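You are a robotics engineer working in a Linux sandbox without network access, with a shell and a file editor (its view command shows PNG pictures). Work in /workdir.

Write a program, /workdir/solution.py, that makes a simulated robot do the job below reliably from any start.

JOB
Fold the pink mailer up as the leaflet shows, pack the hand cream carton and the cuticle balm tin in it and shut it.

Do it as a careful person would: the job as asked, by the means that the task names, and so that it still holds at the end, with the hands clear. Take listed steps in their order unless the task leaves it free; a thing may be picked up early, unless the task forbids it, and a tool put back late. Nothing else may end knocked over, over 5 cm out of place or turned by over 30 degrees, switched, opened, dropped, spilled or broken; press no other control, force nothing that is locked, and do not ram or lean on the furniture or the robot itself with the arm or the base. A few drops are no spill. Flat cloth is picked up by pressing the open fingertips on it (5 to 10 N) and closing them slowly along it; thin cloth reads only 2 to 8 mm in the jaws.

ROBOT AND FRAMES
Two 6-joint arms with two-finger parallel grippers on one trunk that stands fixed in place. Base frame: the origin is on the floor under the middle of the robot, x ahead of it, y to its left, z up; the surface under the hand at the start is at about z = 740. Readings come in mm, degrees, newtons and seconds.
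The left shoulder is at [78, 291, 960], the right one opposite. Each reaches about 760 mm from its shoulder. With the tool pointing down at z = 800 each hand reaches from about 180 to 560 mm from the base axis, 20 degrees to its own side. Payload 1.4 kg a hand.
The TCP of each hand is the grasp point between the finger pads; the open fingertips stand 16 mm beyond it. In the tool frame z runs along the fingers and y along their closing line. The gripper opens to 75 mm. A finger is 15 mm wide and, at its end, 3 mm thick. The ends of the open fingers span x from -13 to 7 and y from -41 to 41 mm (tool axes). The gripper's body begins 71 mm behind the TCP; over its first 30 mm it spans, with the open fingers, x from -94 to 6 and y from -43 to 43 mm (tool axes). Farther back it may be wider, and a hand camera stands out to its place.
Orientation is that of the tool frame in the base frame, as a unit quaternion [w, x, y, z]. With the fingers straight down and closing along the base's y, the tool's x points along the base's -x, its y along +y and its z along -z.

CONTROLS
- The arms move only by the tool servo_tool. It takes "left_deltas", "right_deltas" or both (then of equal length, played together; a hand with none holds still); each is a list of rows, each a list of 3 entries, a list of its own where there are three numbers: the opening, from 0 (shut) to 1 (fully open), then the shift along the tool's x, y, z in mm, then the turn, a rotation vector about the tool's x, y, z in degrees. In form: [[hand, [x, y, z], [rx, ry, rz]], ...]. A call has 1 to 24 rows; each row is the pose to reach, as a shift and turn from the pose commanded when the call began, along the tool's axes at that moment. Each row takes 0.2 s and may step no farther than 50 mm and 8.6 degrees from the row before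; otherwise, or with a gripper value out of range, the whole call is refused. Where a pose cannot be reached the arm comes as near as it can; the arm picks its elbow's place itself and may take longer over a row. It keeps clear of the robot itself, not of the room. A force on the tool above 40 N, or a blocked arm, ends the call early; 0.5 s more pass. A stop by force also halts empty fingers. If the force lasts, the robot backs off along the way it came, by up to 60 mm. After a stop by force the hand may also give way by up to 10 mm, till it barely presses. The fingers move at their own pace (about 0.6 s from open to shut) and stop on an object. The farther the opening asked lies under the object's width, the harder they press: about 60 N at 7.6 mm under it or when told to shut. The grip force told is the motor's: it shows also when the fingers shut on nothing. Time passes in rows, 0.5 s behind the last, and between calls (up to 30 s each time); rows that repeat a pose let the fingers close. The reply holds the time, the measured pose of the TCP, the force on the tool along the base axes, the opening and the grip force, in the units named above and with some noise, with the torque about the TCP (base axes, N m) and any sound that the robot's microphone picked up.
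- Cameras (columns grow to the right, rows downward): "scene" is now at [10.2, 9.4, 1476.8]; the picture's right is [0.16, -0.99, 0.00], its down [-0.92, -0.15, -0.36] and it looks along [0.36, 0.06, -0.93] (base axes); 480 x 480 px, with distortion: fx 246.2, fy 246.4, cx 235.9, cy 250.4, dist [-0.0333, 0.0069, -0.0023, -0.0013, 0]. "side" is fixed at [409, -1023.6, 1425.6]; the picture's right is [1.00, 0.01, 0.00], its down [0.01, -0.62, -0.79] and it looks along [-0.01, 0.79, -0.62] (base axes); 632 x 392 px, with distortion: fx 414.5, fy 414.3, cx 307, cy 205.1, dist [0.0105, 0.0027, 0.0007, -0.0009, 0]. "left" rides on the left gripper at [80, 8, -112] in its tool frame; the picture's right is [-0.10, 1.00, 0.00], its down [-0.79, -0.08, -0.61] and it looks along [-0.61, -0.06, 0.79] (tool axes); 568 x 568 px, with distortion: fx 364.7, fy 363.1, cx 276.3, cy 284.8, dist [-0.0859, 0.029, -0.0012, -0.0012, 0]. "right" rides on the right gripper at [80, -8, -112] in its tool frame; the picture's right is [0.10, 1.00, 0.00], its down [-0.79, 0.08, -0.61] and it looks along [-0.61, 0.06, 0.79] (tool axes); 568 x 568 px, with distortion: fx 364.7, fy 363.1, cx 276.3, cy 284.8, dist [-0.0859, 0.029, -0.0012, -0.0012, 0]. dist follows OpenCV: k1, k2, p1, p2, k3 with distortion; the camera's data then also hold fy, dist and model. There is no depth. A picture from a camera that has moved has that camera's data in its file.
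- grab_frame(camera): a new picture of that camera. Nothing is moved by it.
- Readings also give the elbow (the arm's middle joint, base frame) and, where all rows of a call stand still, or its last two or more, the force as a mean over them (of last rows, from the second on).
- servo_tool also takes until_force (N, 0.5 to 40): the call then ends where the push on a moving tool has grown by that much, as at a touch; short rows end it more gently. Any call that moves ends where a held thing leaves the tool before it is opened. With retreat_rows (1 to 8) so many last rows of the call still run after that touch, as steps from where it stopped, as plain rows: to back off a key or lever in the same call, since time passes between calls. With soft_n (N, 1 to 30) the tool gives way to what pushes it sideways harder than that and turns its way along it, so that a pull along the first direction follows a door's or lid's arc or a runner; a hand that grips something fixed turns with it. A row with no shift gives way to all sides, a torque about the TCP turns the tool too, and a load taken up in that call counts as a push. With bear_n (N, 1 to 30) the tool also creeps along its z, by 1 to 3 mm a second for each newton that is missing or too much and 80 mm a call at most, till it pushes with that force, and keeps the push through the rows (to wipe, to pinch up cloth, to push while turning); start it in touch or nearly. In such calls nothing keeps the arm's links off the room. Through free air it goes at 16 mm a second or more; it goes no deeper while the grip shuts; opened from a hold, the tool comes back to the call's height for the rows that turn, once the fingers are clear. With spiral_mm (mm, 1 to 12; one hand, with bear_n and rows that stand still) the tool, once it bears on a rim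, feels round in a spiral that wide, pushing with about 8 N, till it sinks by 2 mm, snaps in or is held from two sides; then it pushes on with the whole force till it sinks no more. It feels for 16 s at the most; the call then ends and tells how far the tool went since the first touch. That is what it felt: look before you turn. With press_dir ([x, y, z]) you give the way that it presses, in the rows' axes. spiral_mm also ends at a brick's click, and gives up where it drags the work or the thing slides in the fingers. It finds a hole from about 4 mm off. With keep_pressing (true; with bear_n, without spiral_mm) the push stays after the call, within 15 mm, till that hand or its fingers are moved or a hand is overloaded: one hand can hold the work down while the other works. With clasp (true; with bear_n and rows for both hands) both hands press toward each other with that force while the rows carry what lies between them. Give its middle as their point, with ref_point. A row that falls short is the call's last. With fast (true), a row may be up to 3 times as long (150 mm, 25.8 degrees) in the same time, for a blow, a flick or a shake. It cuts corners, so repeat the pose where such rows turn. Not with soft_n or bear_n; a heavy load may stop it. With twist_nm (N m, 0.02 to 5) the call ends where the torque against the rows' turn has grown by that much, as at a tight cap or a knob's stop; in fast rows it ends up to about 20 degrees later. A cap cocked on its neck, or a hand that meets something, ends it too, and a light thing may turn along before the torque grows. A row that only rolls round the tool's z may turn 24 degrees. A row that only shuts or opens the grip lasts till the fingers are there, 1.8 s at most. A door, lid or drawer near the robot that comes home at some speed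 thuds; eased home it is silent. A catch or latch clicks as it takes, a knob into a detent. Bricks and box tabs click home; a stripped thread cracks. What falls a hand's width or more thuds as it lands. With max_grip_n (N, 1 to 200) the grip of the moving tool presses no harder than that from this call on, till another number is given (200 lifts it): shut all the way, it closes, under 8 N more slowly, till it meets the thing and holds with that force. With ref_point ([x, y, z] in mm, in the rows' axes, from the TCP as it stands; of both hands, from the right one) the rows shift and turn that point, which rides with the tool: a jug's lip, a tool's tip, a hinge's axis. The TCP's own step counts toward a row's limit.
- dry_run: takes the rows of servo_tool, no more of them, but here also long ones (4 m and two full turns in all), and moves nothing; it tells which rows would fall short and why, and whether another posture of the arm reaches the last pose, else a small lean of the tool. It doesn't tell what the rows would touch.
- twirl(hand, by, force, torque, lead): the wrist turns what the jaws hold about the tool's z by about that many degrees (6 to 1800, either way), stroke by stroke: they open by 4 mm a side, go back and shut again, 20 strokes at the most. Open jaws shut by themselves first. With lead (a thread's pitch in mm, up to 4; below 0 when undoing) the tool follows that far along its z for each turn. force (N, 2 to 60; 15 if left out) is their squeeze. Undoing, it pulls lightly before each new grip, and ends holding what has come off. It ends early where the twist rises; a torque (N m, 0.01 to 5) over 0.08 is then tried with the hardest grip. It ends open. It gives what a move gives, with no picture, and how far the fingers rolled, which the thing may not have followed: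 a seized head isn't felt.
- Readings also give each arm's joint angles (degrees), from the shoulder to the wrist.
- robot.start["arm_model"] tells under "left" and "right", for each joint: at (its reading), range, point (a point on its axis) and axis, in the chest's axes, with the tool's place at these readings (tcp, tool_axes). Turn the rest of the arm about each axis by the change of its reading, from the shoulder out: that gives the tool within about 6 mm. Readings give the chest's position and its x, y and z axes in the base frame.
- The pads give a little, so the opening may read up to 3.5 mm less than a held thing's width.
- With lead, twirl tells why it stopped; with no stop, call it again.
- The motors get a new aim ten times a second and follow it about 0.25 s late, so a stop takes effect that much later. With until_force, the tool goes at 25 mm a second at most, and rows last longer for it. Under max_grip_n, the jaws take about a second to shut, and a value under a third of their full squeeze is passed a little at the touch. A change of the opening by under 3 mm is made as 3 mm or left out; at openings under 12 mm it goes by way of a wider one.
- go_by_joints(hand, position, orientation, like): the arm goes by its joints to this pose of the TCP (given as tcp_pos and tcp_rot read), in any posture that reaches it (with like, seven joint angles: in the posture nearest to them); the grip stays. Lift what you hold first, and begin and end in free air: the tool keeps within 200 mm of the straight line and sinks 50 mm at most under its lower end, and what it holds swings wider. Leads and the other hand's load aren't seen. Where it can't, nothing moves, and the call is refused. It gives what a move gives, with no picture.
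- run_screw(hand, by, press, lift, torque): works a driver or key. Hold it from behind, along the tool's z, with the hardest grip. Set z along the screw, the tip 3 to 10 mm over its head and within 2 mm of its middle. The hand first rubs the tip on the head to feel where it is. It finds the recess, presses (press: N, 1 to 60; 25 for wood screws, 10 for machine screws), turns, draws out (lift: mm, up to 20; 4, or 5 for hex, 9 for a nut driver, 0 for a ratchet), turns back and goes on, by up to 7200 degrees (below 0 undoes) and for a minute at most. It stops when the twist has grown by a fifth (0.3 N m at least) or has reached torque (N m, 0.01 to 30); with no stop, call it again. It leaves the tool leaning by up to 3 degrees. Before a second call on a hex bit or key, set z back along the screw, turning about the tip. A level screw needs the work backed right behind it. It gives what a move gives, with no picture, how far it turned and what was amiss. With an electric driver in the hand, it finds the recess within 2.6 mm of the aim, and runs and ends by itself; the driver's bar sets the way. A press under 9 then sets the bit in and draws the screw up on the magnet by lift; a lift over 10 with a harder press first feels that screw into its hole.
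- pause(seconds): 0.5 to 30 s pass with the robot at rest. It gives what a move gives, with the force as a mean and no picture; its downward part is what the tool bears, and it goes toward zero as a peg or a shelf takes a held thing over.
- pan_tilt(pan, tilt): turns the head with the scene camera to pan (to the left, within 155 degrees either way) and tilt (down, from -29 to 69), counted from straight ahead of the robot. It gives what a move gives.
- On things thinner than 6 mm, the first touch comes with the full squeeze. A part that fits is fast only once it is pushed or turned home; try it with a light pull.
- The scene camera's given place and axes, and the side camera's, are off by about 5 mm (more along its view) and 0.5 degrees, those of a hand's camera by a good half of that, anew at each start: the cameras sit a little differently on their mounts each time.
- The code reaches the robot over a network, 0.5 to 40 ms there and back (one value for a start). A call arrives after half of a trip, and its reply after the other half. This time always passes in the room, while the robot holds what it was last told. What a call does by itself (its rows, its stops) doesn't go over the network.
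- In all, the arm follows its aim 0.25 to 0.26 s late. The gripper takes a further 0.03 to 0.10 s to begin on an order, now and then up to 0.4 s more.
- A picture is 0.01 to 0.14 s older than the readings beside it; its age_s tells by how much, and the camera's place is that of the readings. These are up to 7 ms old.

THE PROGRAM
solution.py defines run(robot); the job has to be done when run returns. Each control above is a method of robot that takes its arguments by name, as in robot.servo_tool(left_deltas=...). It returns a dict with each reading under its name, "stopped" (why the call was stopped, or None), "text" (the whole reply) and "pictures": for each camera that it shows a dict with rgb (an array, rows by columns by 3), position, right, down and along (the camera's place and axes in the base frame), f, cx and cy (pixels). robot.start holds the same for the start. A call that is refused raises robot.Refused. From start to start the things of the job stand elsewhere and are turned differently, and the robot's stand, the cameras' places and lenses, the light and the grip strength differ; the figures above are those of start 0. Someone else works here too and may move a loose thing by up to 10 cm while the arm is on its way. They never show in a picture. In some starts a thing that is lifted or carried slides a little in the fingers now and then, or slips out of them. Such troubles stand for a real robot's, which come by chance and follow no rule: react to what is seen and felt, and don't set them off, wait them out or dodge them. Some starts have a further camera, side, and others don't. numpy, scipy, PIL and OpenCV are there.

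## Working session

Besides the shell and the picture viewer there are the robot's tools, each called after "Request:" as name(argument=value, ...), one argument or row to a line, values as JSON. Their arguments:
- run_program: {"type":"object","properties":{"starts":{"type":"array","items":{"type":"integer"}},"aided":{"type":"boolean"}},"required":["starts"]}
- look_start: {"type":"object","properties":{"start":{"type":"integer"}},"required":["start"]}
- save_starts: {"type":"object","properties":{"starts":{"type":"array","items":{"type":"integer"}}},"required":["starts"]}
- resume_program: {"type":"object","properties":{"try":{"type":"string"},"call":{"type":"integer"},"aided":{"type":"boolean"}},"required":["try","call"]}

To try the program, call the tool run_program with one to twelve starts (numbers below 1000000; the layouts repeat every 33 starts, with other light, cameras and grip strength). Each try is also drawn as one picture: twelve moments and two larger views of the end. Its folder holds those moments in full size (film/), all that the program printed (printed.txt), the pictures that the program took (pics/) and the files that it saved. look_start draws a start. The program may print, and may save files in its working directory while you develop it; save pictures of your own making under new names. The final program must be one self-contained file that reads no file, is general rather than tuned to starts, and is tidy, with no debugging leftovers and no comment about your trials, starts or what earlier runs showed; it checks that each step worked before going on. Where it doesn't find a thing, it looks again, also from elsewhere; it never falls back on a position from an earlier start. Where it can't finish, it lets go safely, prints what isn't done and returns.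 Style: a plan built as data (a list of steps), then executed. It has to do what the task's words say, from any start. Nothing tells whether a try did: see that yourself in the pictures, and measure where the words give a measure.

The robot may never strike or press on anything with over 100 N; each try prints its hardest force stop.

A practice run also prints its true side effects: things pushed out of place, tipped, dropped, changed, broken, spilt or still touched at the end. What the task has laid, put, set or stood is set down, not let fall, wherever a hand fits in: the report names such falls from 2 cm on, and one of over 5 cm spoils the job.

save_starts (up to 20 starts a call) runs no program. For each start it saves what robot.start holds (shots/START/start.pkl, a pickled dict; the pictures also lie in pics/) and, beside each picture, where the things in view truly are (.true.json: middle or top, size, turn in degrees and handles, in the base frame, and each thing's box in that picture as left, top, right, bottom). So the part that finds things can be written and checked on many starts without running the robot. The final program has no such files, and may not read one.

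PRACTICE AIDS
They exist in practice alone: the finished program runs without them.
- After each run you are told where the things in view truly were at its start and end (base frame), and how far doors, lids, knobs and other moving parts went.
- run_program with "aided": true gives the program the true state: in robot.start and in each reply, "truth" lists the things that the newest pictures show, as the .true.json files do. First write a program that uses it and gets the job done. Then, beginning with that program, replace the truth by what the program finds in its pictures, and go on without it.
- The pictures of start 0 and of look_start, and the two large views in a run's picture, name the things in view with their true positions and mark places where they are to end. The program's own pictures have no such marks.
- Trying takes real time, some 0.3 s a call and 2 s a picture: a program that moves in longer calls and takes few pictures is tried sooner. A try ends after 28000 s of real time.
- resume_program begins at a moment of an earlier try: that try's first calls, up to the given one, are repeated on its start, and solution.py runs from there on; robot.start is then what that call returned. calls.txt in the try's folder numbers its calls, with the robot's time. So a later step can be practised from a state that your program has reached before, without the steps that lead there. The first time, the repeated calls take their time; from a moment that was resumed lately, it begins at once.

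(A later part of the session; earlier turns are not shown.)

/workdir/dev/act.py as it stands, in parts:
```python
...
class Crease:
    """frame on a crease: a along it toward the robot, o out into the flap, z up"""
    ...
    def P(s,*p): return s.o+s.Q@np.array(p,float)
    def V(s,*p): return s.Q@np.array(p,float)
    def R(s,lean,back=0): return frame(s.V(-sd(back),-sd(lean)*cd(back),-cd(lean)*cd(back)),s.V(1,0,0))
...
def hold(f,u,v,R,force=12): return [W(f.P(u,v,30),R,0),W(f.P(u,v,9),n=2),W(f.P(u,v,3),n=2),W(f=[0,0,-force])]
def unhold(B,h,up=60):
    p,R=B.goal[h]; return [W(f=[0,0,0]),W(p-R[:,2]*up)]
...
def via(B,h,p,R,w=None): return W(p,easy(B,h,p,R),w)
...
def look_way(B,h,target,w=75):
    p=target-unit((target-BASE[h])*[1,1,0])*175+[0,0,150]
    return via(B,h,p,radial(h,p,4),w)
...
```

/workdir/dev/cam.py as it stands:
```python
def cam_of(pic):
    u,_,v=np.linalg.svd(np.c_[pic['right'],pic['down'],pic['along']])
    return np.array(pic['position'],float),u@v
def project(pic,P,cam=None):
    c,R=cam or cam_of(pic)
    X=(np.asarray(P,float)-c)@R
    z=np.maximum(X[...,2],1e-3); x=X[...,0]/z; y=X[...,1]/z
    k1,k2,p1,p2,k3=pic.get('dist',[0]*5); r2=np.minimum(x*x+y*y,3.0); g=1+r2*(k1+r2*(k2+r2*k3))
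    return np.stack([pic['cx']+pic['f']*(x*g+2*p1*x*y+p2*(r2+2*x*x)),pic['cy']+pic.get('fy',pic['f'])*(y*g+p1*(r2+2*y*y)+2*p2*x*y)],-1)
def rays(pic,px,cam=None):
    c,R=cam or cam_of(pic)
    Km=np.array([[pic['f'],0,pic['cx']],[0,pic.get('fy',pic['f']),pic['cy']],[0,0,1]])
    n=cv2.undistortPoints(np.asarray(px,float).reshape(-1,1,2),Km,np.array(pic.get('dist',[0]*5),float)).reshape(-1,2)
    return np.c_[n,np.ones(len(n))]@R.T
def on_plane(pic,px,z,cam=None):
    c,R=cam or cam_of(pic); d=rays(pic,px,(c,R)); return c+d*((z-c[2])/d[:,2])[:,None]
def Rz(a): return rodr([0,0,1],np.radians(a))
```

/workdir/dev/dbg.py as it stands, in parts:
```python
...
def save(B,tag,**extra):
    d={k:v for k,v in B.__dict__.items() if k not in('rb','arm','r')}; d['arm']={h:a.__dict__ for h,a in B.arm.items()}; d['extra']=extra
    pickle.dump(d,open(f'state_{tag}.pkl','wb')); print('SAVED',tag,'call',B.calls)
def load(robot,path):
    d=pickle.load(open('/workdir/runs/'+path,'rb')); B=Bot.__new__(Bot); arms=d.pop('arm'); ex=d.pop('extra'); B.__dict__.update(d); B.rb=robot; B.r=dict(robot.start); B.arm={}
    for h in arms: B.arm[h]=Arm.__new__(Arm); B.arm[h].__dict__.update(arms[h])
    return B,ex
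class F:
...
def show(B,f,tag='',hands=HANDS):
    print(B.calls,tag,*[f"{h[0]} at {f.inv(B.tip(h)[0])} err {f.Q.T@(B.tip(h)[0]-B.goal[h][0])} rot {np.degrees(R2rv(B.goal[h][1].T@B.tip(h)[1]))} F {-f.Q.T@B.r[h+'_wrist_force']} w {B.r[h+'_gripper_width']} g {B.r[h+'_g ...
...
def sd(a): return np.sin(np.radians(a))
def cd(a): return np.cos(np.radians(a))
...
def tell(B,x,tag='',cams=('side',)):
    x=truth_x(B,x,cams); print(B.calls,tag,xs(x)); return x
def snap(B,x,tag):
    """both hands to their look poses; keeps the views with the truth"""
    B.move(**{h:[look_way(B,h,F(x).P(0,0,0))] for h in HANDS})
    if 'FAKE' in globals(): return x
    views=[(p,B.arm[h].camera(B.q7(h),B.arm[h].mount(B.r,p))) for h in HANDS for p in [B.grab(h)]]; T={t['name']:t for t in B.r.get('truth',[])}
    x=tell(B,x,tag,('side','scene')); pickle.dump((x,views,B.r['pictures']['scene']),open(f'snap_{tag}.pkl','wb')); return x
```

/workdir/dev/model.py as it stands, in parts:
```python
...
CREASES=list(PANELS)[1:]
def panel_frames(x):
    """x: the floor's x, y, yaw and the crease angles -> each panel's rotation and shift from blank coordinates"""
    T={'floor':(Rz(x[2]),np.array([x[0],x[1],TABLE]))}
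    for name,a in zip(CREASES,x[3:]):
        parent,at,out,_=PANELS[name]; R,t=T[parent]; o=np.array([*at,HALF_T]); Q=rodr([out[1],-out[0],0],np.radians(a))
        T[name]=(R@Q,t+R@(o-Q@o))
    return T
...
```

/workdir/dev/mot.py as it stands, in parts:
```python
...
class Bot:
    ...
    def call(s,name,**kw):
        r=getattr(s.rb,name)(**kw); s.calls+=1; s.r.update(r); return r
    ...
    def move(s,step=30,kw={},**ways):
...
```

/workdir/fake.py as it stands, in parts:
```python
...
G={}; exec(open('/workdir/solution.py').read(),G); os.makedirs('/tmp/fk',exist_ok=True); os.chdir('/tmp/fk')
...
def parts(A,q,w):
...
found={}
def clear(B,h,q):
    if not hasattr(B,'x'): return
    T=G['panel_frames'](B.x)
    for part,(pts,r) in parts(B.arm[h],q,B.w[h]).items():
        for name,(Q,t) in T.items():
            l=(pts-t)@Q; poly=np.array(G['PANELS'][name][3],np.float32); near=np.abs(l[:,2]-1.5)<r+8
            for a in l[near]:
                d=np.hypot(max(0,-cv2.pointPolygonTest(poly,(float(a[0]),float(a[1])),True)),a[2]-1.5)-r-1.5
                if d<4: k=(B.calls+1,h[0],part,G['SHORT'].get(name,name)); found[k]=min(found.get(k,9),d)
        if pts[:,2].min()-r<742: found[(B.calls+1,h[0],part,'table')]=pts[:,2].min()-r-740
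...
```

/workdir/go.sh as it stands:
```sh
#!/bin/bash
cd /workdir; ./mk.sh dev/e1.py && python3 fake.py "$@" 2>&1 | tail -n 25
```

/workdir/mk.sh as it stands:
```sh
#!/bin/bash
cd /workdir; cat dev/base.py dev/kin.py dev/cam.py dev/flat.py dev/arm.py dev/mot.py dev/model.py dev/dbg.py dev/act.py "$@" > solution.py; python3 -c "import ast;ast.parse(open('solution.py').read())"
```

Request:
resume_program(
  try="runs/037_start32",
  call=73,
  aided=true,
)

```text
start 32: the program ran to its end; ended at 164 s after 28 calls; force stops 1, the hardest at 40 N; side effects: none; picture: runs/038_start32/film.png
truly, at the start (base frame, mm): pink mailer middle [424.0, -33.0, 741.0], turned -81.0 degrees; hand cream carton middle [510.0, 248.0, 750.0], turned -178.0 degrees; pink mailer inside top [427.0, -32.0, 743.0], turned -81.0 degrees; cuticle balm tin middle [546.0, -325.0, 749.0], turned -139.0 degrees; pink mailer left inner wall middle [393.0, 159.0, 741.0], turned to 0.0 degrees (shut 90.0, open 0.0); pink mailer right inner wall middle [454.0, -224.0, 741.0], turned to 0.0 degrees (shut 90.0, open 0.0); pink mailer left wall top middle [399.0, 125.0, 741.0], turned to 0.0 degrees (shut 90.0, open 0.0); pink mailer right wall top middle [448.0, -191.0, 741.0], turned to 0.0 degrees (shut 90.0, open 0.0); pink mailer right front ear middle [356.0, -160.0, 741.0], turned to -0.0 degrees (shut 90.0, open 0.0)
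truly, at the end (base frame, mm): pink mailer middle [394.0, -3.0, 741.0], turned -91.0 degrees; hand cream carton middle [510.0, 248.0, 750.0], turned -178.0 degrees; pink mailer inside top [398.0, -3.0, 743.0], turned -91.0 degrees; cuticle balm tin middle [546.0, -325.0, 749.0], turned -139.0 degrees; pink mailer right front ear middle [331.0, -117.0, 771.0], turned to -0.9 degrees (shut 90.0, open 0.0); pink mailer left front ear middle [334.0, 113.0, 771.0], turned to -0.9 degrees (shut 90.0, open 0.0); pink mailer front wall middle [333.0, -2.0, 772.0], turned to 81.6 degrees (shut 90.0, open 0.0); pink mailer right outer wall middle [392.0, -128.0, 742.0], turned to 0.1 degrees (shut 90.0, open 0.0); pink mailer left outer wall middle [395.0, 122.0, 742.0], turned to 0.1 degrees (shut 90.0, open 0.0); pink mailer right wall top middle [392.0, -163.0, 742.0], turned to -0.9 degrees (shut 90.0, open 0.0); pink mailer left wall top middle [396.0, 157.0, 742.0], turned to -0.1 degrees (shut 90.0, open 0.0); pink mailer right inner wall middle [392.0, -196.0, 749.0], turned to 14.9 degrees (shut 90.0, open 0.0); pink mailer right lid wing middle [479.0, -109.0, 856.0], turned to 0.1 degrees (shut 90.0, open 0.0); pink mailer left inner wall middle [396.0, 191.0, 742.0], turned to 0.3 degrees (shut 90.0, open 0.0); pink mailer left lid wing middle [481.0, 101.0, 856.0], turned to 0.1 degrees (shut 90.0, open 0.0); pink mailer right back ear middle [457.0, -119.0, 771.0], turned to -0.9 degrees (shut 90.0, open 0.0)
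truly, parts that move: pink mailer left inner wall turns from 90 (shut) to 0 (open) degrees: 0 at the start, 0 to 0.4 on the way, 0.3 at the end; pink mailer right inner wall turns from 90 (shut) to 0 (open) degrees: 0 at the start, 0 to 44.1 on the way, 14.9 at the end; pink mailer left wall top turns from 90 (shut) to 0 (open) degrees: 0 at the start, -0.1 to 0.1 on the way, -0.1 at the end; pink mailer right wall top turns from 90 (shut) to 0 (open) degrees: 0 at the start, -0.9 to 1.1 on the way, -0.9 at the end; pink mailer right front ear turns from 90 (shut) to 0 (open) degrees: -0 at the start, -0.9 to -0 on the way, -0.9 at the end; pink mailer lid turns from 90 (shut) to 0 (open) degrees: 0.5 at the start, 0.3 to 0.5 on the way, 0.3 at the end; pink mailer back wall turns from 90 (shut) to 0 (open) degrees: 79.8 at the start, 75.3 to 79.8 on the way, 75.3 at the end; pink mailer right lid wing turns from 90 (shut) to 0 (open) degrees: 0.1 at the start, 0.1 to 0.1 on the way, 0.1 at the end
  !! 79 ['stopped in row 2 (left hand): the force on the tool passed its limit at 40 N (the readings are from after the stop); the commanded pose is now the measured one']
  lift left 0.1 65.2 62.19584489163633
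81  [393.9  -2.2 270.3] front82 back75 tuck19
87 left [393.9  -2.2 270.3] front82 back75 tuck19
  lift right 5.0 62.6 66.38531677805915
95  [394.9   1.8 269.3] front82 back75 tuck19 RI15
101 right [394.9   1.8 269.3] front82 back75 tuck19 RI15
SAVED b call 101
```

```bash
cd /workdir; ls runs/038_start32/film | tr '\n' ' '; sed -n '73,83p' runs/038_start32/calls.txt | cut -c1-100 | tr '\n' ';'; python3 - <<'E'
from PIL import Image
import glob
fs=sorted(glob.glob('runs/038_start32/film/*'))[:6]; print(Image.open(fs[0]).size)
W=Image.new('RGB',(1200,800))
for i,f in enumerate(fs):
    im=Image.open(f); w,h=im.size; W.paste(im.crop((int(w*.22),int(h*.33),int(w*.68),int(h*.79))).resize((400,400),Image.LANCZOS),(400*(i%3),400*(i//3)))
W.save('v.png')
E
```

```text
00_101s.png 01_109s.png 02_115s.png 03_124s.png 04_133s.png 05_133s.png 06_133s.png 07_140s.png 08_147s.png 09_157s.png 10_164s.png 11_164s.png 73 132.9 s grab_frame;74 135.7 s servo_tool;75 136.6 s servo_tool;76 137.3 s servo_tool;77 138.0 s servo_tool;78 139.4 s servo_tool;79 140.2 s servo_tool;80 143.4 s servo_tool;81 143.4 s grab_frame;82 144.7 s servo_tool;83 146.9 s servo_tool;(640, 400)
```

View /workdir/v.png

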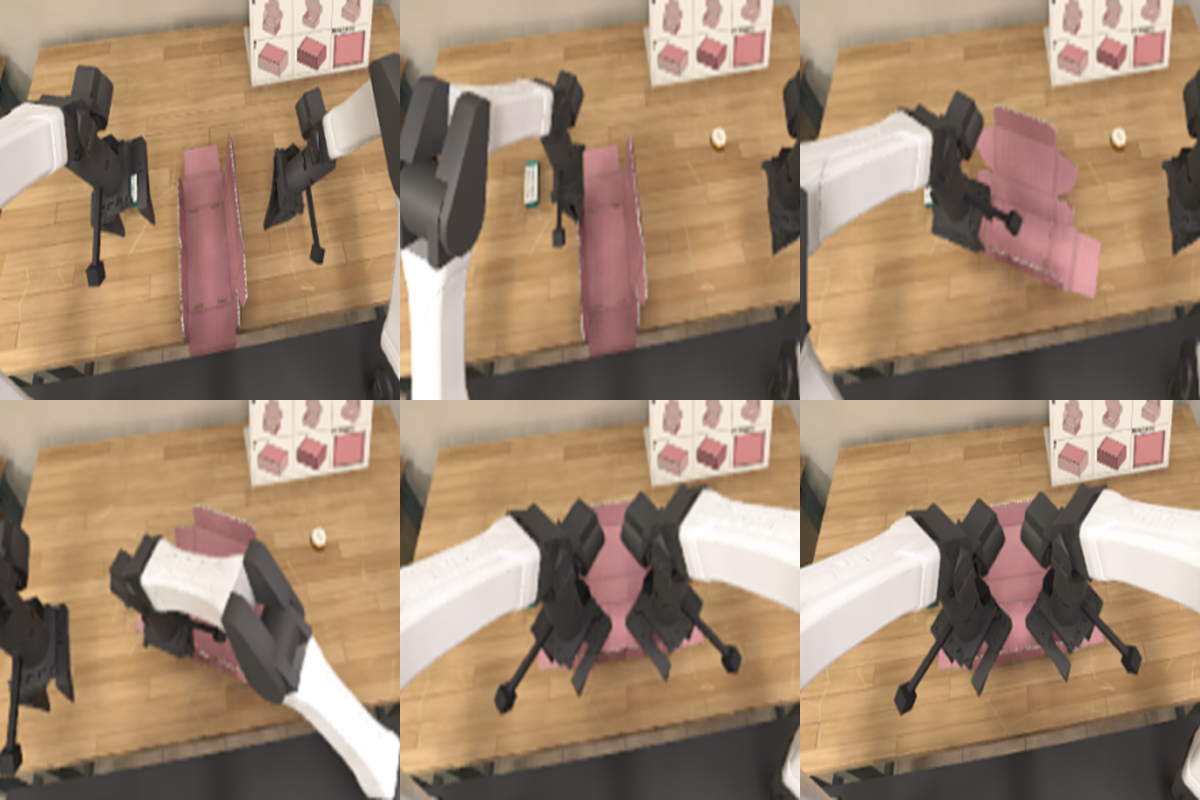

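```bash
cd /workdir
cat >> dev/act.py <<'E'
UK={'left':-1,'right':1}
def put(x,**k):
    for n,a in k.items(): x[3+CREASES.index(n.replace('_',' '))]=a
def slant(f,k,lean,az):
    """the tool leaning out to side k, swung by az toward the front"""
    return f.R([-k*sd(lean)*cd(az),sd(lean)*sd(az),-cd(lean)],[-k*sd(az),-cd(az),0])
def hold_floor(B,h,f,force=12):
    k=UK[h]; R=slant(f,k,24,50); return [via(B,h,f.P(k*40,-65,110),R,0),W(f.P(k*15,-38,60),R)]+hold(f,k*5,-25,R,force)
EAR_LEAN={'front':[(0,40,55),(50,45,40),(100,55,20),(160,55,15)],'back':[(0,58,0),(50,55,10),(100,45,35),(160,35,60)]}
def fold_ear(B,h,wall,end=156):
    f=F(B.x); k=UK[h]; s=1 if wall=='back' else -1; Q,t=panel_frames(B.x)[wall]; a=Q[:,0]*k; n=Q[:,2]; o=t+Q@[k*90,s*(56.5+17),1.5]; tab=np.array(EAR_LEAN[wall]).T
    def way(phi,r=38,push=0,up=0):
        m=a*sd(phi)-n*cd(phi); return W(o+r*(a*cd(phi)+n*sd(phi))+5*m+[0,0,up],slant(f,k,np.interp(phi,tab[0],tab[1]),np.interp(phi,tab[0],tab[2])),0,-push*m)
    B.move(**{h:[way(-10,90,up=90),way(-15,80),way(-15,42)]})
    for phis in ((0,25,50),(75,100),(120,140,end)):
        B.move(**{h:[way(p,push=1+p/80) for p in phis]},step=20); put(B.x,**{f'{h}_{wall}_ear':phis[-1]}); tell(B,B.x)
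    B.call('pause',seconds=8); put(B.x,**{f'{h}_{wall}_ear':90})
    B.move(**{h:[way(p) for p in (135,110,85)]+[way(55,50),way(35,70,up=60)]},step=20); B.x=tell(B,B.x)
E
cat > dev/e1.py <<'E'
def run(robot):
    B,ex=load(robot,'038_start32/state_b.pkl'); B.x=ex['x']; f=F(B.x)
    B.move(right=[via(B,'right',f.P(200,-60,130),slant(f,1,30,30),0)],kw=dict(max_grip_n=200))
    B.move(left=hold_floor(B,'left',f))
    fold_ear(B,'right','front'); fold_ear(B,'right','back'); save(B,'a',x=B.x)
    B.move(left=unhold(B,'left',110)); snap(B,B.x,'ears')
E
./go.sh 32 038_start32/state_b.pkl | grep -v '\]'
```

```text
SAVED a call 116
fake ok, calls 118 time 37
   ~~ 103 l finger/front -1 bar/front -1 rail/front 0
   ~~ 106 r finger/RFE -1
   ~~ 107 r finger/RFE -1
   ~~ 108 r finger/RFE -1
   ~~ 110 r finger/RFE -1
   ~~ 111 r finger/RBE 2
   ~~ 112 r finger/RBE -1
   ~~ 113 r finger/RBE -1
   ~~ 114 r finger/RBE -1 finger/RFE 0 bar/RFE 3
   ~~ 116 r finger/RFE 0 finger/RBE -1 bar/RFE 3
   ~~ 117 l finger/front -1 bar/front -1 rail/front 0
```

```bash
cd /workdir; python3 - <<'E'
s=open('/workdir/dev/act.py').read()
s=s.replace("R=slant(f,k,24,50); return [via(B,h,f.P(k*40,-65,110),R,0),W(f.P(k*15,-38,60),R)]+hold(f,k*5,-25,R,force)","R=f.R([-k*.27,.3,-1],[0,-1,0]); return [via(B,h,f.P(k*35,-55,110),R,0),W(f.P(k*15,-36,60),R)]+hold(f,k*5,-22,R,force)")
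open('/workdir/dev/act.py','w').write(s)
E
./go.sh 32 038_start32/state_b.pkl | grep -v '\]' | grep -v '[0-9] r finger'
```

```text
SAVED a call 115
fake ok, calls 117 time 34
```

Request:
resume_program(
  try="runs/038_start32",
  call=101,
  aided=true,
)

```text
start 32: the program ran to its end; ended at 216 s after 28 calls; force stops 1, the hardest at 40 N; side effects: none; picture: runs/039_start32/film.png
truly, at the start (base frame, mm): pink mailer middle [424.0, -33.0, 741.0], turned -81.0 degrees; hand cream carton middle [510.0, 248.0, 750.0], turned -178.0 degrees; pink mailer inside top [427.0, -32.0, 743.0], turned -81.0 degrees; cuticle balm tin middle [546.0, -325.0, 749.0], turned -139.0 degrees; pink mailer left inner wall middle [393.0, 159.0, 741.0], turned to 0.0 degrees (shut 90.0, open 0.0); pink mailer right inner wall middle [454.0, -224.0, 741.0], turned to 0.0 degrees (shut 90.0, open 0.0); pink mailer left wall top middle [399.0, 125.0, 741.0], turned to 0.0 degrees (shut 90.0, open 0.0); pink mailer right wall top middle [448.0, -191.0, 741.0], turned to 0.0 degrees (shut 90.0, open 0.0); pink mailer right front ear middle [356.0, -160.0, 741.0], turned to -0.0 degrees (shut 90.0, open 0.0)
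truly, at the end (base frame, mm): pink mailer middle [395.0, -9.0, 741.0], turned -90.0 degrees; hand cream carton middle [510.0, 248.0, 750.0], turned -178.0 degrees; pink mailer inside top [399.0, -9.0, 743.0], turned -90.0 degrees; cuticle balm tin middle [546.0, -325.0, 749.0], turned -139.0 degrees; pink mailer left front ear middle [327.0, 107.0, 769.0], turned to -0.9 degrees (shut 90.0, open 0.0); pink mailer right front ear middle [348.0, -93.0, 779.0], turned to 102.7 degrees (shut 90.0, open 0.0); pink mailer front wall middle [326.0, -8.0, 770.0], turned to 66.7 degrees (shut 90.0, open 0.0); pink mailer left outer wall middle [396.0, 116.0, 742.0], turned to 0.1 degrees (shut 90.0, open 0.0); pink mailer right outer wall middle [394.0, -134.0, 742.0], turned to 0.1 degrees (shut 90.0, open 0.0); pink mailer left wall top middle [396.0, 151.0, 742.0], turned to -0.1 degrees (shut 90.0, open 0.0); pink mailer right wall top middle [394.0, -168.0, 742.0], turned to -0.9 degrees (shut 90.0, open 0.0); pink mailer right inner wall middle [394.0, -202.0, 749.0], turned to 14.9 degrees (shut 90.0, open 0.0); pink mailer left inner wall middle [396.0, 186.0, 742.0], turned to 0.3 degrees (shut 90.0, open 0.0); pink mailer right back ear middle [443.0, -98.0, 780.0], turned to 92.1 degrees (shut 90.0, open 0.0); pink mailer left back ear middle [467.0, 106.0, 768.0], turned to -0.9 degrees (shut 90.0, open 0.0); pink mailer left lid wing middle [508.0, 96.0, 846.0], turned to 0.1 degrees (shut 90.0, open 0.0)
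truly, parts that move: pink mailer left inner wall turns from 90 (shut) to 0 (open) degrees: 0 at the start, 0 to 0.4 on the way, 0.3 at the end; pink mailer right inner wall turns from 90 (shut) to 0 (open) degrees: 0 at the start, 0 to 44.1 on the way, 14.9 at the end; pink mailer left wall top turns from 90 (shut) to 0 (open) degrees: 0 at the start, -0.1 to 0.1 on the way, -0.1 at the end; pink mailer right wall top turns from 90 (shut) to 0 (open) degrees: 0 at the start, -0.9 to 1.1 on the way, -0.9 at the end; pink mailer right front ear turns from 90 (shut) to 0 (open) degrees: -0 at the start, -0.9 to 172 on the way, 102.7 at the end; pink mailer left front ear turns from 90 (shut) to 0 (open) degrees: -0.9 at the start, -0.9 to -0.9 on the way, -0.9 at the end; pink mailer front wall turns from 90 (shut) to 0 (open) degrees: 81.7 at the start, 65.9 to 83.8 on the way, 66.7 at the end; pink mailer left outer wall turns from 90 (shut) to 0 (open) degrees: 0.1 at the start, -0 to 0.1 on the way, 0.1 at the end
106  [395.9  -2.2 270.3] front84 back75 tuck19 RFE46 RI15
108  [395.9  -2.2 270.3] front80 back75 tuck19 RFE105 RI15
110  [395.9  -2.2 270.3] front67 back75 tuck19 RFE172 RI15
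113  [395.9  -2.2 270.3] front67 back75 tuck19 RFE103 RI15
116  [395.9  -2.2 270.3] front67 back76 tuck19 RFE103 RBE50 RI15
118  [395.9  -2.2 270.3] front67 back75 tuck19 RFE103 RBE100 RI15
120  [395.9  -2.2 270.3] front67 back59 tuck19 RFE103 RBE154 RI15
123  [395.9  -2.2 270.3] front67 back62 tuck19 RFE103 RBE92 RI15
SAVED a call 123
129 ears [395.9  -4.2 270.3] front67 back62 tuck19 RFE103 RBE92 RI15
```

```bash
cd /workdir
cat >> dev/act.py <<'E'
def nudge_walls(B,h):
    f=F(B.x); k=UK[h]; R=f.R([-k*.55,.36,-1],[0,-1,0])
    B.move(**{h:[W(f.P(k*150,-110,110),R,0),W(f.P(k*65,-115,60)),W(f.P(k*65,-100,48)),W(f.P(k*65,-72,50),f=f.Q@[0,2,0],n=4),W(n=2),W(f.P(k*65,-95,50),f=[0,0,0]),W(f.P(k*170,-100,110))]},step=25); put(B.x,front=85); tell(B,B.x)
    R=slant(f,k,62,-8)
    B.move(**{h:[W(f.P(k*190,60,100),R),W(f.P(k*170,135,100)),W(f.P(k*70,130,100)),W(f.P(k*70,60,100),f=f.Q@[0,-1,0],n=6),W(n=2),W(f.P(k*70,90,100),f=[0,0,0]),W(f.P(k*190,90,100)),W(f.P(k*200,0,110))]},step=25); put(B.x,back=85); B.x=tell(B,B.x)
def fold_side(B,h):
    f=F(B.x); k=UK[h]; o=OTHER[h]; C=Crease(f,(k*93.3,-8),(k,0)); e=lambda a:np.array([0,cd(a),sd(a)])
    def way(t,psi,lean,w,push=0,r=53,back=20,g=None,n=1):
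        R=C.R(lean,back); y=R[:,1]*np.sign(R[:,1]@C.Q[:,1]); m=e(psi-90)
        return W(C.P(*([0,0,1.5]+63*e(t)+r*e(psi)+4*m))+y*w/2,R,w if g is None else g,C.V(*-push*m),n)
    B.move(**{h:[W(C.P(0,160,60),C.R(50,10),0),W(C.P(0,145,5),n=3)]})
    B.move(**{h:[W(C.P(0,122,5)),way(5,30,50,0,1,back=10),way(25,50,45,0,2,back=14),way(45,70,35,30,2),way(65,90,30,62,2),way(88,115,25,62,2)]},step=20); put(B.x,**{h+'_outer':90,h+'_inner':25}); tell(B,B.x)
    B.move(**{h:[way(92,135,20,62,3),way(92,155,14,62,3),way(92,172,8,62,3,back=25)]},step=20); put(B.x,**{h+'_top':40,h+'_inner':45}); tell(B,B.x)
    B.move(**{o:unhold(B,o,110)+[look_way(B,o,f.P(-k*100,0,0))]}); tell(B,B.x)
    save(B,'a',x=B.x)
    B.move(**{h:[way(92,p,(225-p)/7,5-53*cd(p),3,back=28) for p in (190,208,225)]},step=15); put(B.x,**{h+'_top':70,h+'_inner':70}); tell(B,B.x); show(B,f,hands=[h])
    B.move(**{h:[W(C.P(0,-3.4,22),C.R(0,28),12,[0,0,-2],5)]},kw=dict(max_grip_n=30)); tell(B,B.x)
    B.move(**{h:[W(w=0,n=4)]}); put(B.x,**{h+'_top':90,h+'_inner':90}); tell(B,B.x); show(B,f,hands=[h])
    B.move(**{h:[W(w=40,f=[0,0,0],n=3),W(C.P(30,0,100))]}); B.x=tell(B,B.x)
E
cat > dev/e1.py <<'E'
def run(robot):
    B,ex=load(robot,'039_start32/state_a.pkl'); B.x=ex['x']; f=F(B.x)
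    B.move(right=[W(f.P(190,0,120))]); nudge_walls(B,'right'); fold_side(B,'right'); snap(B,B.x,'side'); save(B,'b',x=B.x)
E
python3 - <<'E'
s=open('/workdir/fake.py').read()
s=s.replace("    T=G['panel_frames'](B.x)\n","""    T=G['panel_frames'](B.x); o=G['OTHER'][h]; other=parts(B.arm[o],B.qd[o],B.w[o])
    for a,(p,r) in parts(B.arm[h],q,B.w[h]).items():
        for b,(p2,r2) in other.items():
            d=np.linalg.norm(p[:,None]-p2,axis=2).min()-r-r2
            if d<12: k=(B.calls+1,h[0],a,'O'+b); found[k]=min(found.get(k,99),d)
""")
open('/workdir/fake.py','w').write(s)
E
./go.sh 32 039_start32/state_a.pkl | grep -v '\]'
```

```text
Traceback (most recent call last):
  File "/workdir/fake.py", line 74, in <module>
  File "<string>", line 538, in run
  File "<string>", line 521, in nudge_walls
  File "<string>", line 202, in move
```

```bash
cd /workdir; python3 fake.py 32 039_start32/state_a.pkl 2>&1 | grep 'Unreach\|~~\|##'
```

```text
           ~~~~~~~~^^^
Unreachable: ('right', array([ 475.6, -186.8,  840. ]), array([ -5.2,  70.6,  46.1,  86.5,  31.5, -23.3]), np.float64(7.945066443279731))
```

```bash
cd /workdir; python3 - <<'E'
s=open('/workdir/dev/act.py').read()
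a=s.index("    R=slant(f,k,62,-8)"); b=s.index("def fold_side")
s=s[:a]+"""    R=slant(f,k,66,6)
    B.move(**{h:[W(f.P(k*190,30,70),R),W(f.P(k*170,105,50)),W(f.P(k*75,105,38)),W(f.P(k*75,64,38),f=f.Q@[0,-2,0],n=5),W(n=2),W(f.P(k*75,85,38),f=[0,0,0]),W(f.P(k*170,85,50)),W(f.P(k*220,0,70))]},step=25); put(B.x,back=85); B.x=tell(B,B.x)
"""+s[b:]
open('/workdir/dev/act.py','w').write(s)
E
python3 fake.py 32 039_start32/state_a.pkl >/dev/null 2>&1; ./mk.sh dev/e1.py;  python3 fake.py 32 039_start32/state_a.pkl 2>&1 | grep 'Unreach\|~~\|##\|fake ok'
```

```text
fake ok, calls 136 time 32
   ~~ 126 r finger/RW -1 bar/RW -2 rail/RW 1 finger/back 2 finger/RBE 1
   ~~ 130 r bar/tuck 2
   ~~ 132 r finger/RI -1
   ~~ 133 r finger/RI -1
   ~~ 134 r finger/RFE -1 finger/RI -1
   ~~ 135 r finger/RFE -1
```

Request:
resume_program(
  try="runs/039_start32",
  call=123,
  aided=true,
)

```text
start 32: the program ran to its end; ended at 245 s after 26 calls; force stops 0; side effects: none; picture: runs/040_start32/film.png
truly, at the start (base frame, mm): pink mailer middle [424.0, -33.0, 741.0], turned -81.0 degrees; hand cream carton middle [510.0, 248.0, 750.0], turned -178.0 degrees; pink mailer inside top [427.0, -32.0, 743.0], turned -81.0 degrees; cuticle balm tin middle [546.0, -325.0, 749.0], turned -139.0 degrees; pink mailer left inner wall middle [393.0, 159.0, 741.0], turned to 0.0 degrees (shut 90.0, open 0.0); pink mailer right inner wall middle [454.0, -224.0, 741.0], turned to 0.0 degrees (shut 90.0, open 0.0); pink mailer left wall top middle [399.0, 125.0, 741.0], turned to 0.0 degrees (shut 90.0, open 0.0); pink mailer right wall top middle [448.0, -191.0, 741.0], turned to 0.0 degrees (shut 90.0, open 0.0); pink mailer right front ear middle [356.0, -160.0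, 741.0], turned to -0.0 degrees (shut 90.0, open 0.0)
truly, at the end (base frame, mm): pink mailer middle [297.0, -19.0, 741.0], turned -87.0 degrees; hand cream carton middle [510.0, 248.0, 750.0], turned -178.0 degrees; pink mailer inside top [301.0, -19.0, 743.0], turned -87.0 degrees; cuticle balm tin middle [546.0, -325.0, 749.0], turned -139.0 degrees; pink mailer right inner wall middle [304.0, -127.0, 814.0], turned to 70.3 degrees (shut 90.0, open 0.0); pink mailer left front ear middle [229.0, 92.0, 771.0], turned to -0.9 degrees (shut 90.0, open 0.0); pink mailer right wall top middle [305.0, -153.0, 794.0], turned to 25.8 degrees (shut 90.0, open 0.0); pink mailer right front ear middle [267.0, -111.0, 775.0], turned to 88.8 degrees (shut 90.0, open 0.0); pink mailer left lid wing middle [376.0, 91.0, 856.0], turned to 0.1 degrees (shut 90.0, open 0.0); pink mailer right outer wall middle [304.0, -132.0, 766.0], turned to 50.9 degrees (shut 90.0, open 0.0); pink mailer left outer wall middle [290.0, 106.0, 742.0], turned to 0.4 degrees (shut 90.0, open 0.0); pink mailer left wall top middle [288.0, 141.0, 742.0], turned to 1.1 degrees (shut 90.0, open 0.0); pink mailer left back ear middle [354.0, 100.0, 771.0], turned to -0.8 degrees (shut 90.0, open 0.0); pink mailer right lid wing middle [388.0, -119.0, 856.0], turned to 0.1 degrees (shut 90.0, open 0.0); pink mailer front wall middle [236.0, -23.0, 772.0], turned to 81.7 degrees (shut 90.0, open 0.0); pink mailer left inner wall middle [286.0, 175.0, 743.0], turned to 1.1 degrees (shut 90.0, open 0.0)
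truly, parts that move: pink mailer left inner wall turns from 90 (shut) to 0 (open) degrees: 0 at the start, 0 to 1.1 on the way, 1.1 at the end; pink mailer right inner wall turns from 90 (shut) to 0 (open) degrees: 0 at the start, 0 to 126.4 on the way, 70.3 at the end; pink mailer left wall top turns from 90 (shut) to 0 (open) degrees: 0 at the start, -0.1 to 1.1 on the way, 1.1 at the end; pink mailer right wall top turns from 90 (shut) to 0 (open) degrees: 0 at the start, -0.9 to 56.6 on the way, 25.8 at the end; pink mailer right front ear turns from 90 (shut) to 0 (open) degrees: -0 at the start, -0.9 to 172 on the way, 88.8 at the end; pink mailer left front ear turns from 90 (shut) to 0 (open) degrees: -0.9 at the start, -0.9 to -0.9 on the way, -0.9 at the end; pink mailer front wall turns from 90 (shut) to 0 (open) degrees: 81.6 at the start, 65.9 to 84.4 on the way, 81.7 at the end; pink mailer right outer wall turns from 90 (shut) to 0 (open) degrees: 0.1 at the start, 0.1 to 91.4 on the way, 50.9 at the end
126  [395.9  -3.2 270.3] front83 back62 tuck19 RFE103 RBE92 RI15
129  [395.9  -3.2 270.3] front83 back82 tuck19 RFE103 RBE92 RI15
132  [395.9  -3.2 270.3] front83 back82 tuck19 RFE103 RBE92 RO83 RT9 RI34
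134  [395.9  -3.2 270.3] front83 back82 tuck19 RFE103 RBE93 RO91 RT14 RI77
136  [395.9  -3.2 270.3] front83 back82 tuck16 RFE103 RBE92 RO91 RT13 RI79
SAVED a call 136
138  [399.9  -3.2 270.3] front84 back82 tuck16 RFE102 RBE98 RO91 RT5 RI120
138  r at [74.6 -1.9 45.2] err [ 2.5  6.1 15.4] rot [-0.1 -1.3  0.7] F [-2.1  4.  -6.9] w 43.9 g 7.0
140  [398.9  -4.2 270.3] front83 back82 tuck16 RFE90 RBE90 RO90 RT44 RI126
142  [398.9  -4.2 270.3] front83 back82 tuck16 RFE90 RBE90 RO90 RT57 RI123
142  r at [93.3 -5.7 26.3] err [3.4 2.3 4.3] rot [-0.1 -0.7  0.7] F [ 1.2 -0.1 -0.5] w 8.3 g 34.5
144  [349.9 -29.2 269.3] front82 back82 tuck19 RFE89 RBE89 RO87 RT35 RI104
149 side [297.9 -14.2 273.3] front82 back82 tuck19 RFE89 RBE89 RO51 RT26 RI70
SAVED b call 149
```

```bash
cd /workdir
python3 - <<'E'
s=open('/workdir/dev/act.py').read()
s=s[:s.index('def fold_side')]+'''def fold_side(B,h):
    f=F(B.x); k=UK[h]; o=OTHER[h]; C=Crease(f,(k*93.3,25),(k,0)); e=lambda a:np.array([0,cd(a),sd(a)])
    def way(t,psi,lean,w,push=0,back=45,r=53):
        R=C.R(lean,back); y=R[:,1]*np.sign(R[:,1]@C.Q[:,1]); m=e(psi-90)
        return W(C.P(*([0,0,1.5]+63*e(t)+r*e(psi)+4*m))+y*w/2,R,w,C.V(*-push*m))
    B.move(**{h:[W(C.P(20,160,60),C.R(50,10),0),W(C.P(0,145,5),n=3)]})
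    B.move(**{h:[W(C.P(0,122,5)),way(5,30,50,0,1,10),way(25,50,45,0,2,15),way(45,70,35,30,2,22),way(65,90,30,62,2,30),way(88,115,25,62,2,35)]},step=20); put(B.x,**{h+'_outer':90,h+'_inner':25})
    B.move(**{h:[way(92,135,20,62,3,38),way(92,155,14,62,3,42),way(92,172,8,62,3)]},step=20); put(B.x,**{h+'_top':14,h+'_inner':77}); tell(B,B.x)
    B.move(**{o:unhold(B,o,110)+[look_way(B,o,f.P(-k*100,0,0))]})
    B.move(**{h:[way(92,p,(225-p)/7,5-53*cd(p),3,50) for p in (190,208,225)]},step=15); put(B.x,**{h+'_top':70,h+'_inner':70}); tell(B,B.x); show(B,f,hands=[h])
    B.move(**{h:[W(C.P(0,-5,24),C.R(0,50),15,[0,0,-2],5),W(n=2)]},kw=dict(max_grip_n=20)); tell(B,B.x); show(B,f,hands=[h])
    save(B,'a',x=B.x)
    B.move(**{h:[W(C.P(0,-4,11),n=4),W(f=[0,0,-12])]}); tell(B,B.x); show(B,f,hands=[h])
    B.move(**{h:[W(w=0,n=4)]}); put(B.x,**{h+'_top':90,h+'_inner':90}); tell(B,B.x); show(B,f,hands=[h])
    B.call('pause',seconds=4)
    B.move(**{h:[W(f=[0,0,0]),W(w=40,n=3)]}); tell(B,B.x)
    B.move(**{h:[W(w=75),W(C.P(40,0,100))]}); B.x=tell(B,B.x)
'''
open('/workdir/dev/act.py','w').write(s)
E
cat > go.sh <<'E'
#!/bin/bash
cd /workdir; ./mk.sh dev/e1.py && python3 fake.py "$@" 2>&1 | grep 'Error\|Unreach\|~~ \|##\|fake ok\|SAVED\|line .*, in [a-z_]*$' | grep -v 'in <module>\|in move\|\^\^' | tail -n 25
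E
./go.sh 32 039_start32/state_a.pkl
```

```text
SAVED a call 133
SAVED b call 139
fake ok, calls 139 time 37
   ~~ 126 r finger/RW -1 bar/RW -2 rail/RW 1 finger/back 2 finger/RBE 1
   ~~ 130 r bar/tuck -1 rail/RI 3
   ~~ 132 r finger/RI -1
   ~~ 133 r finger/RI -1
   ~~ 134 r finger/RI -1 rail/RT -1 rail/RI 1 rail/RFE 1 rail/RO 3
   ~~ 135 r finger/RI -1 rail/RFE 1 rail/RO 3 rail/RT 2 rail/RI 2
   ~~ 137 r finger/RFE 4 finger/RO 4 rail/RFE 1 rail/RO 3 rail/RT 1 rail/RI 1
   ~~ 138 r rail/RFE 1 rail/RO 3 rail/RT 1 rail/RI 1
```

```bash
cd /workdir && ls dev && wc -l dev/*.py && cat dev/e1.py
```

```text
act.py
arm.py
avg.png
avg2.png
base.py
cal1.pkl
cal18.pkl
cal32.pkl
cam.py
dbg.py
e1.py
flat.py
kin.py
model.py
mot.py
mot0.py
mot1.py
pnp.pkl
t1.py
t2.py
t3.py
t4.py
t5.py
t6.py
t7.py
util.py
  148 dev/act.py
   57 dev/arm.py
   17 dev/base.py
   17 dev/cam.py
   62 dev/dbg.py
    3 dev/e1.py
   38 dev/flat.py
   27 dev/kin.py
   87 dev/model.py
   85 dev/mot.py
   17 dev/mot0.py
   73 dev/mot1.py
   11 dev/t1.py
   30 dev/t2.py
   21 dev/t3.py
   12 dev/t4.py
   12 dev/t5.py
   20 dev/t6.py
    9 dev/t7.py
   13 dev/util.py
  759 total
def run(robot):
    B,ex=load(robot,'039_start32/state_a.pkl'); B.x=ex['x']; f=F(B.x)
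    B.move(right=[W(f.P(190,0,120))]); nudge_walls(B,'right'); fold_side(B,'right'); snap(B,B.x,'side'); save(B,'b',x=B.x)
```

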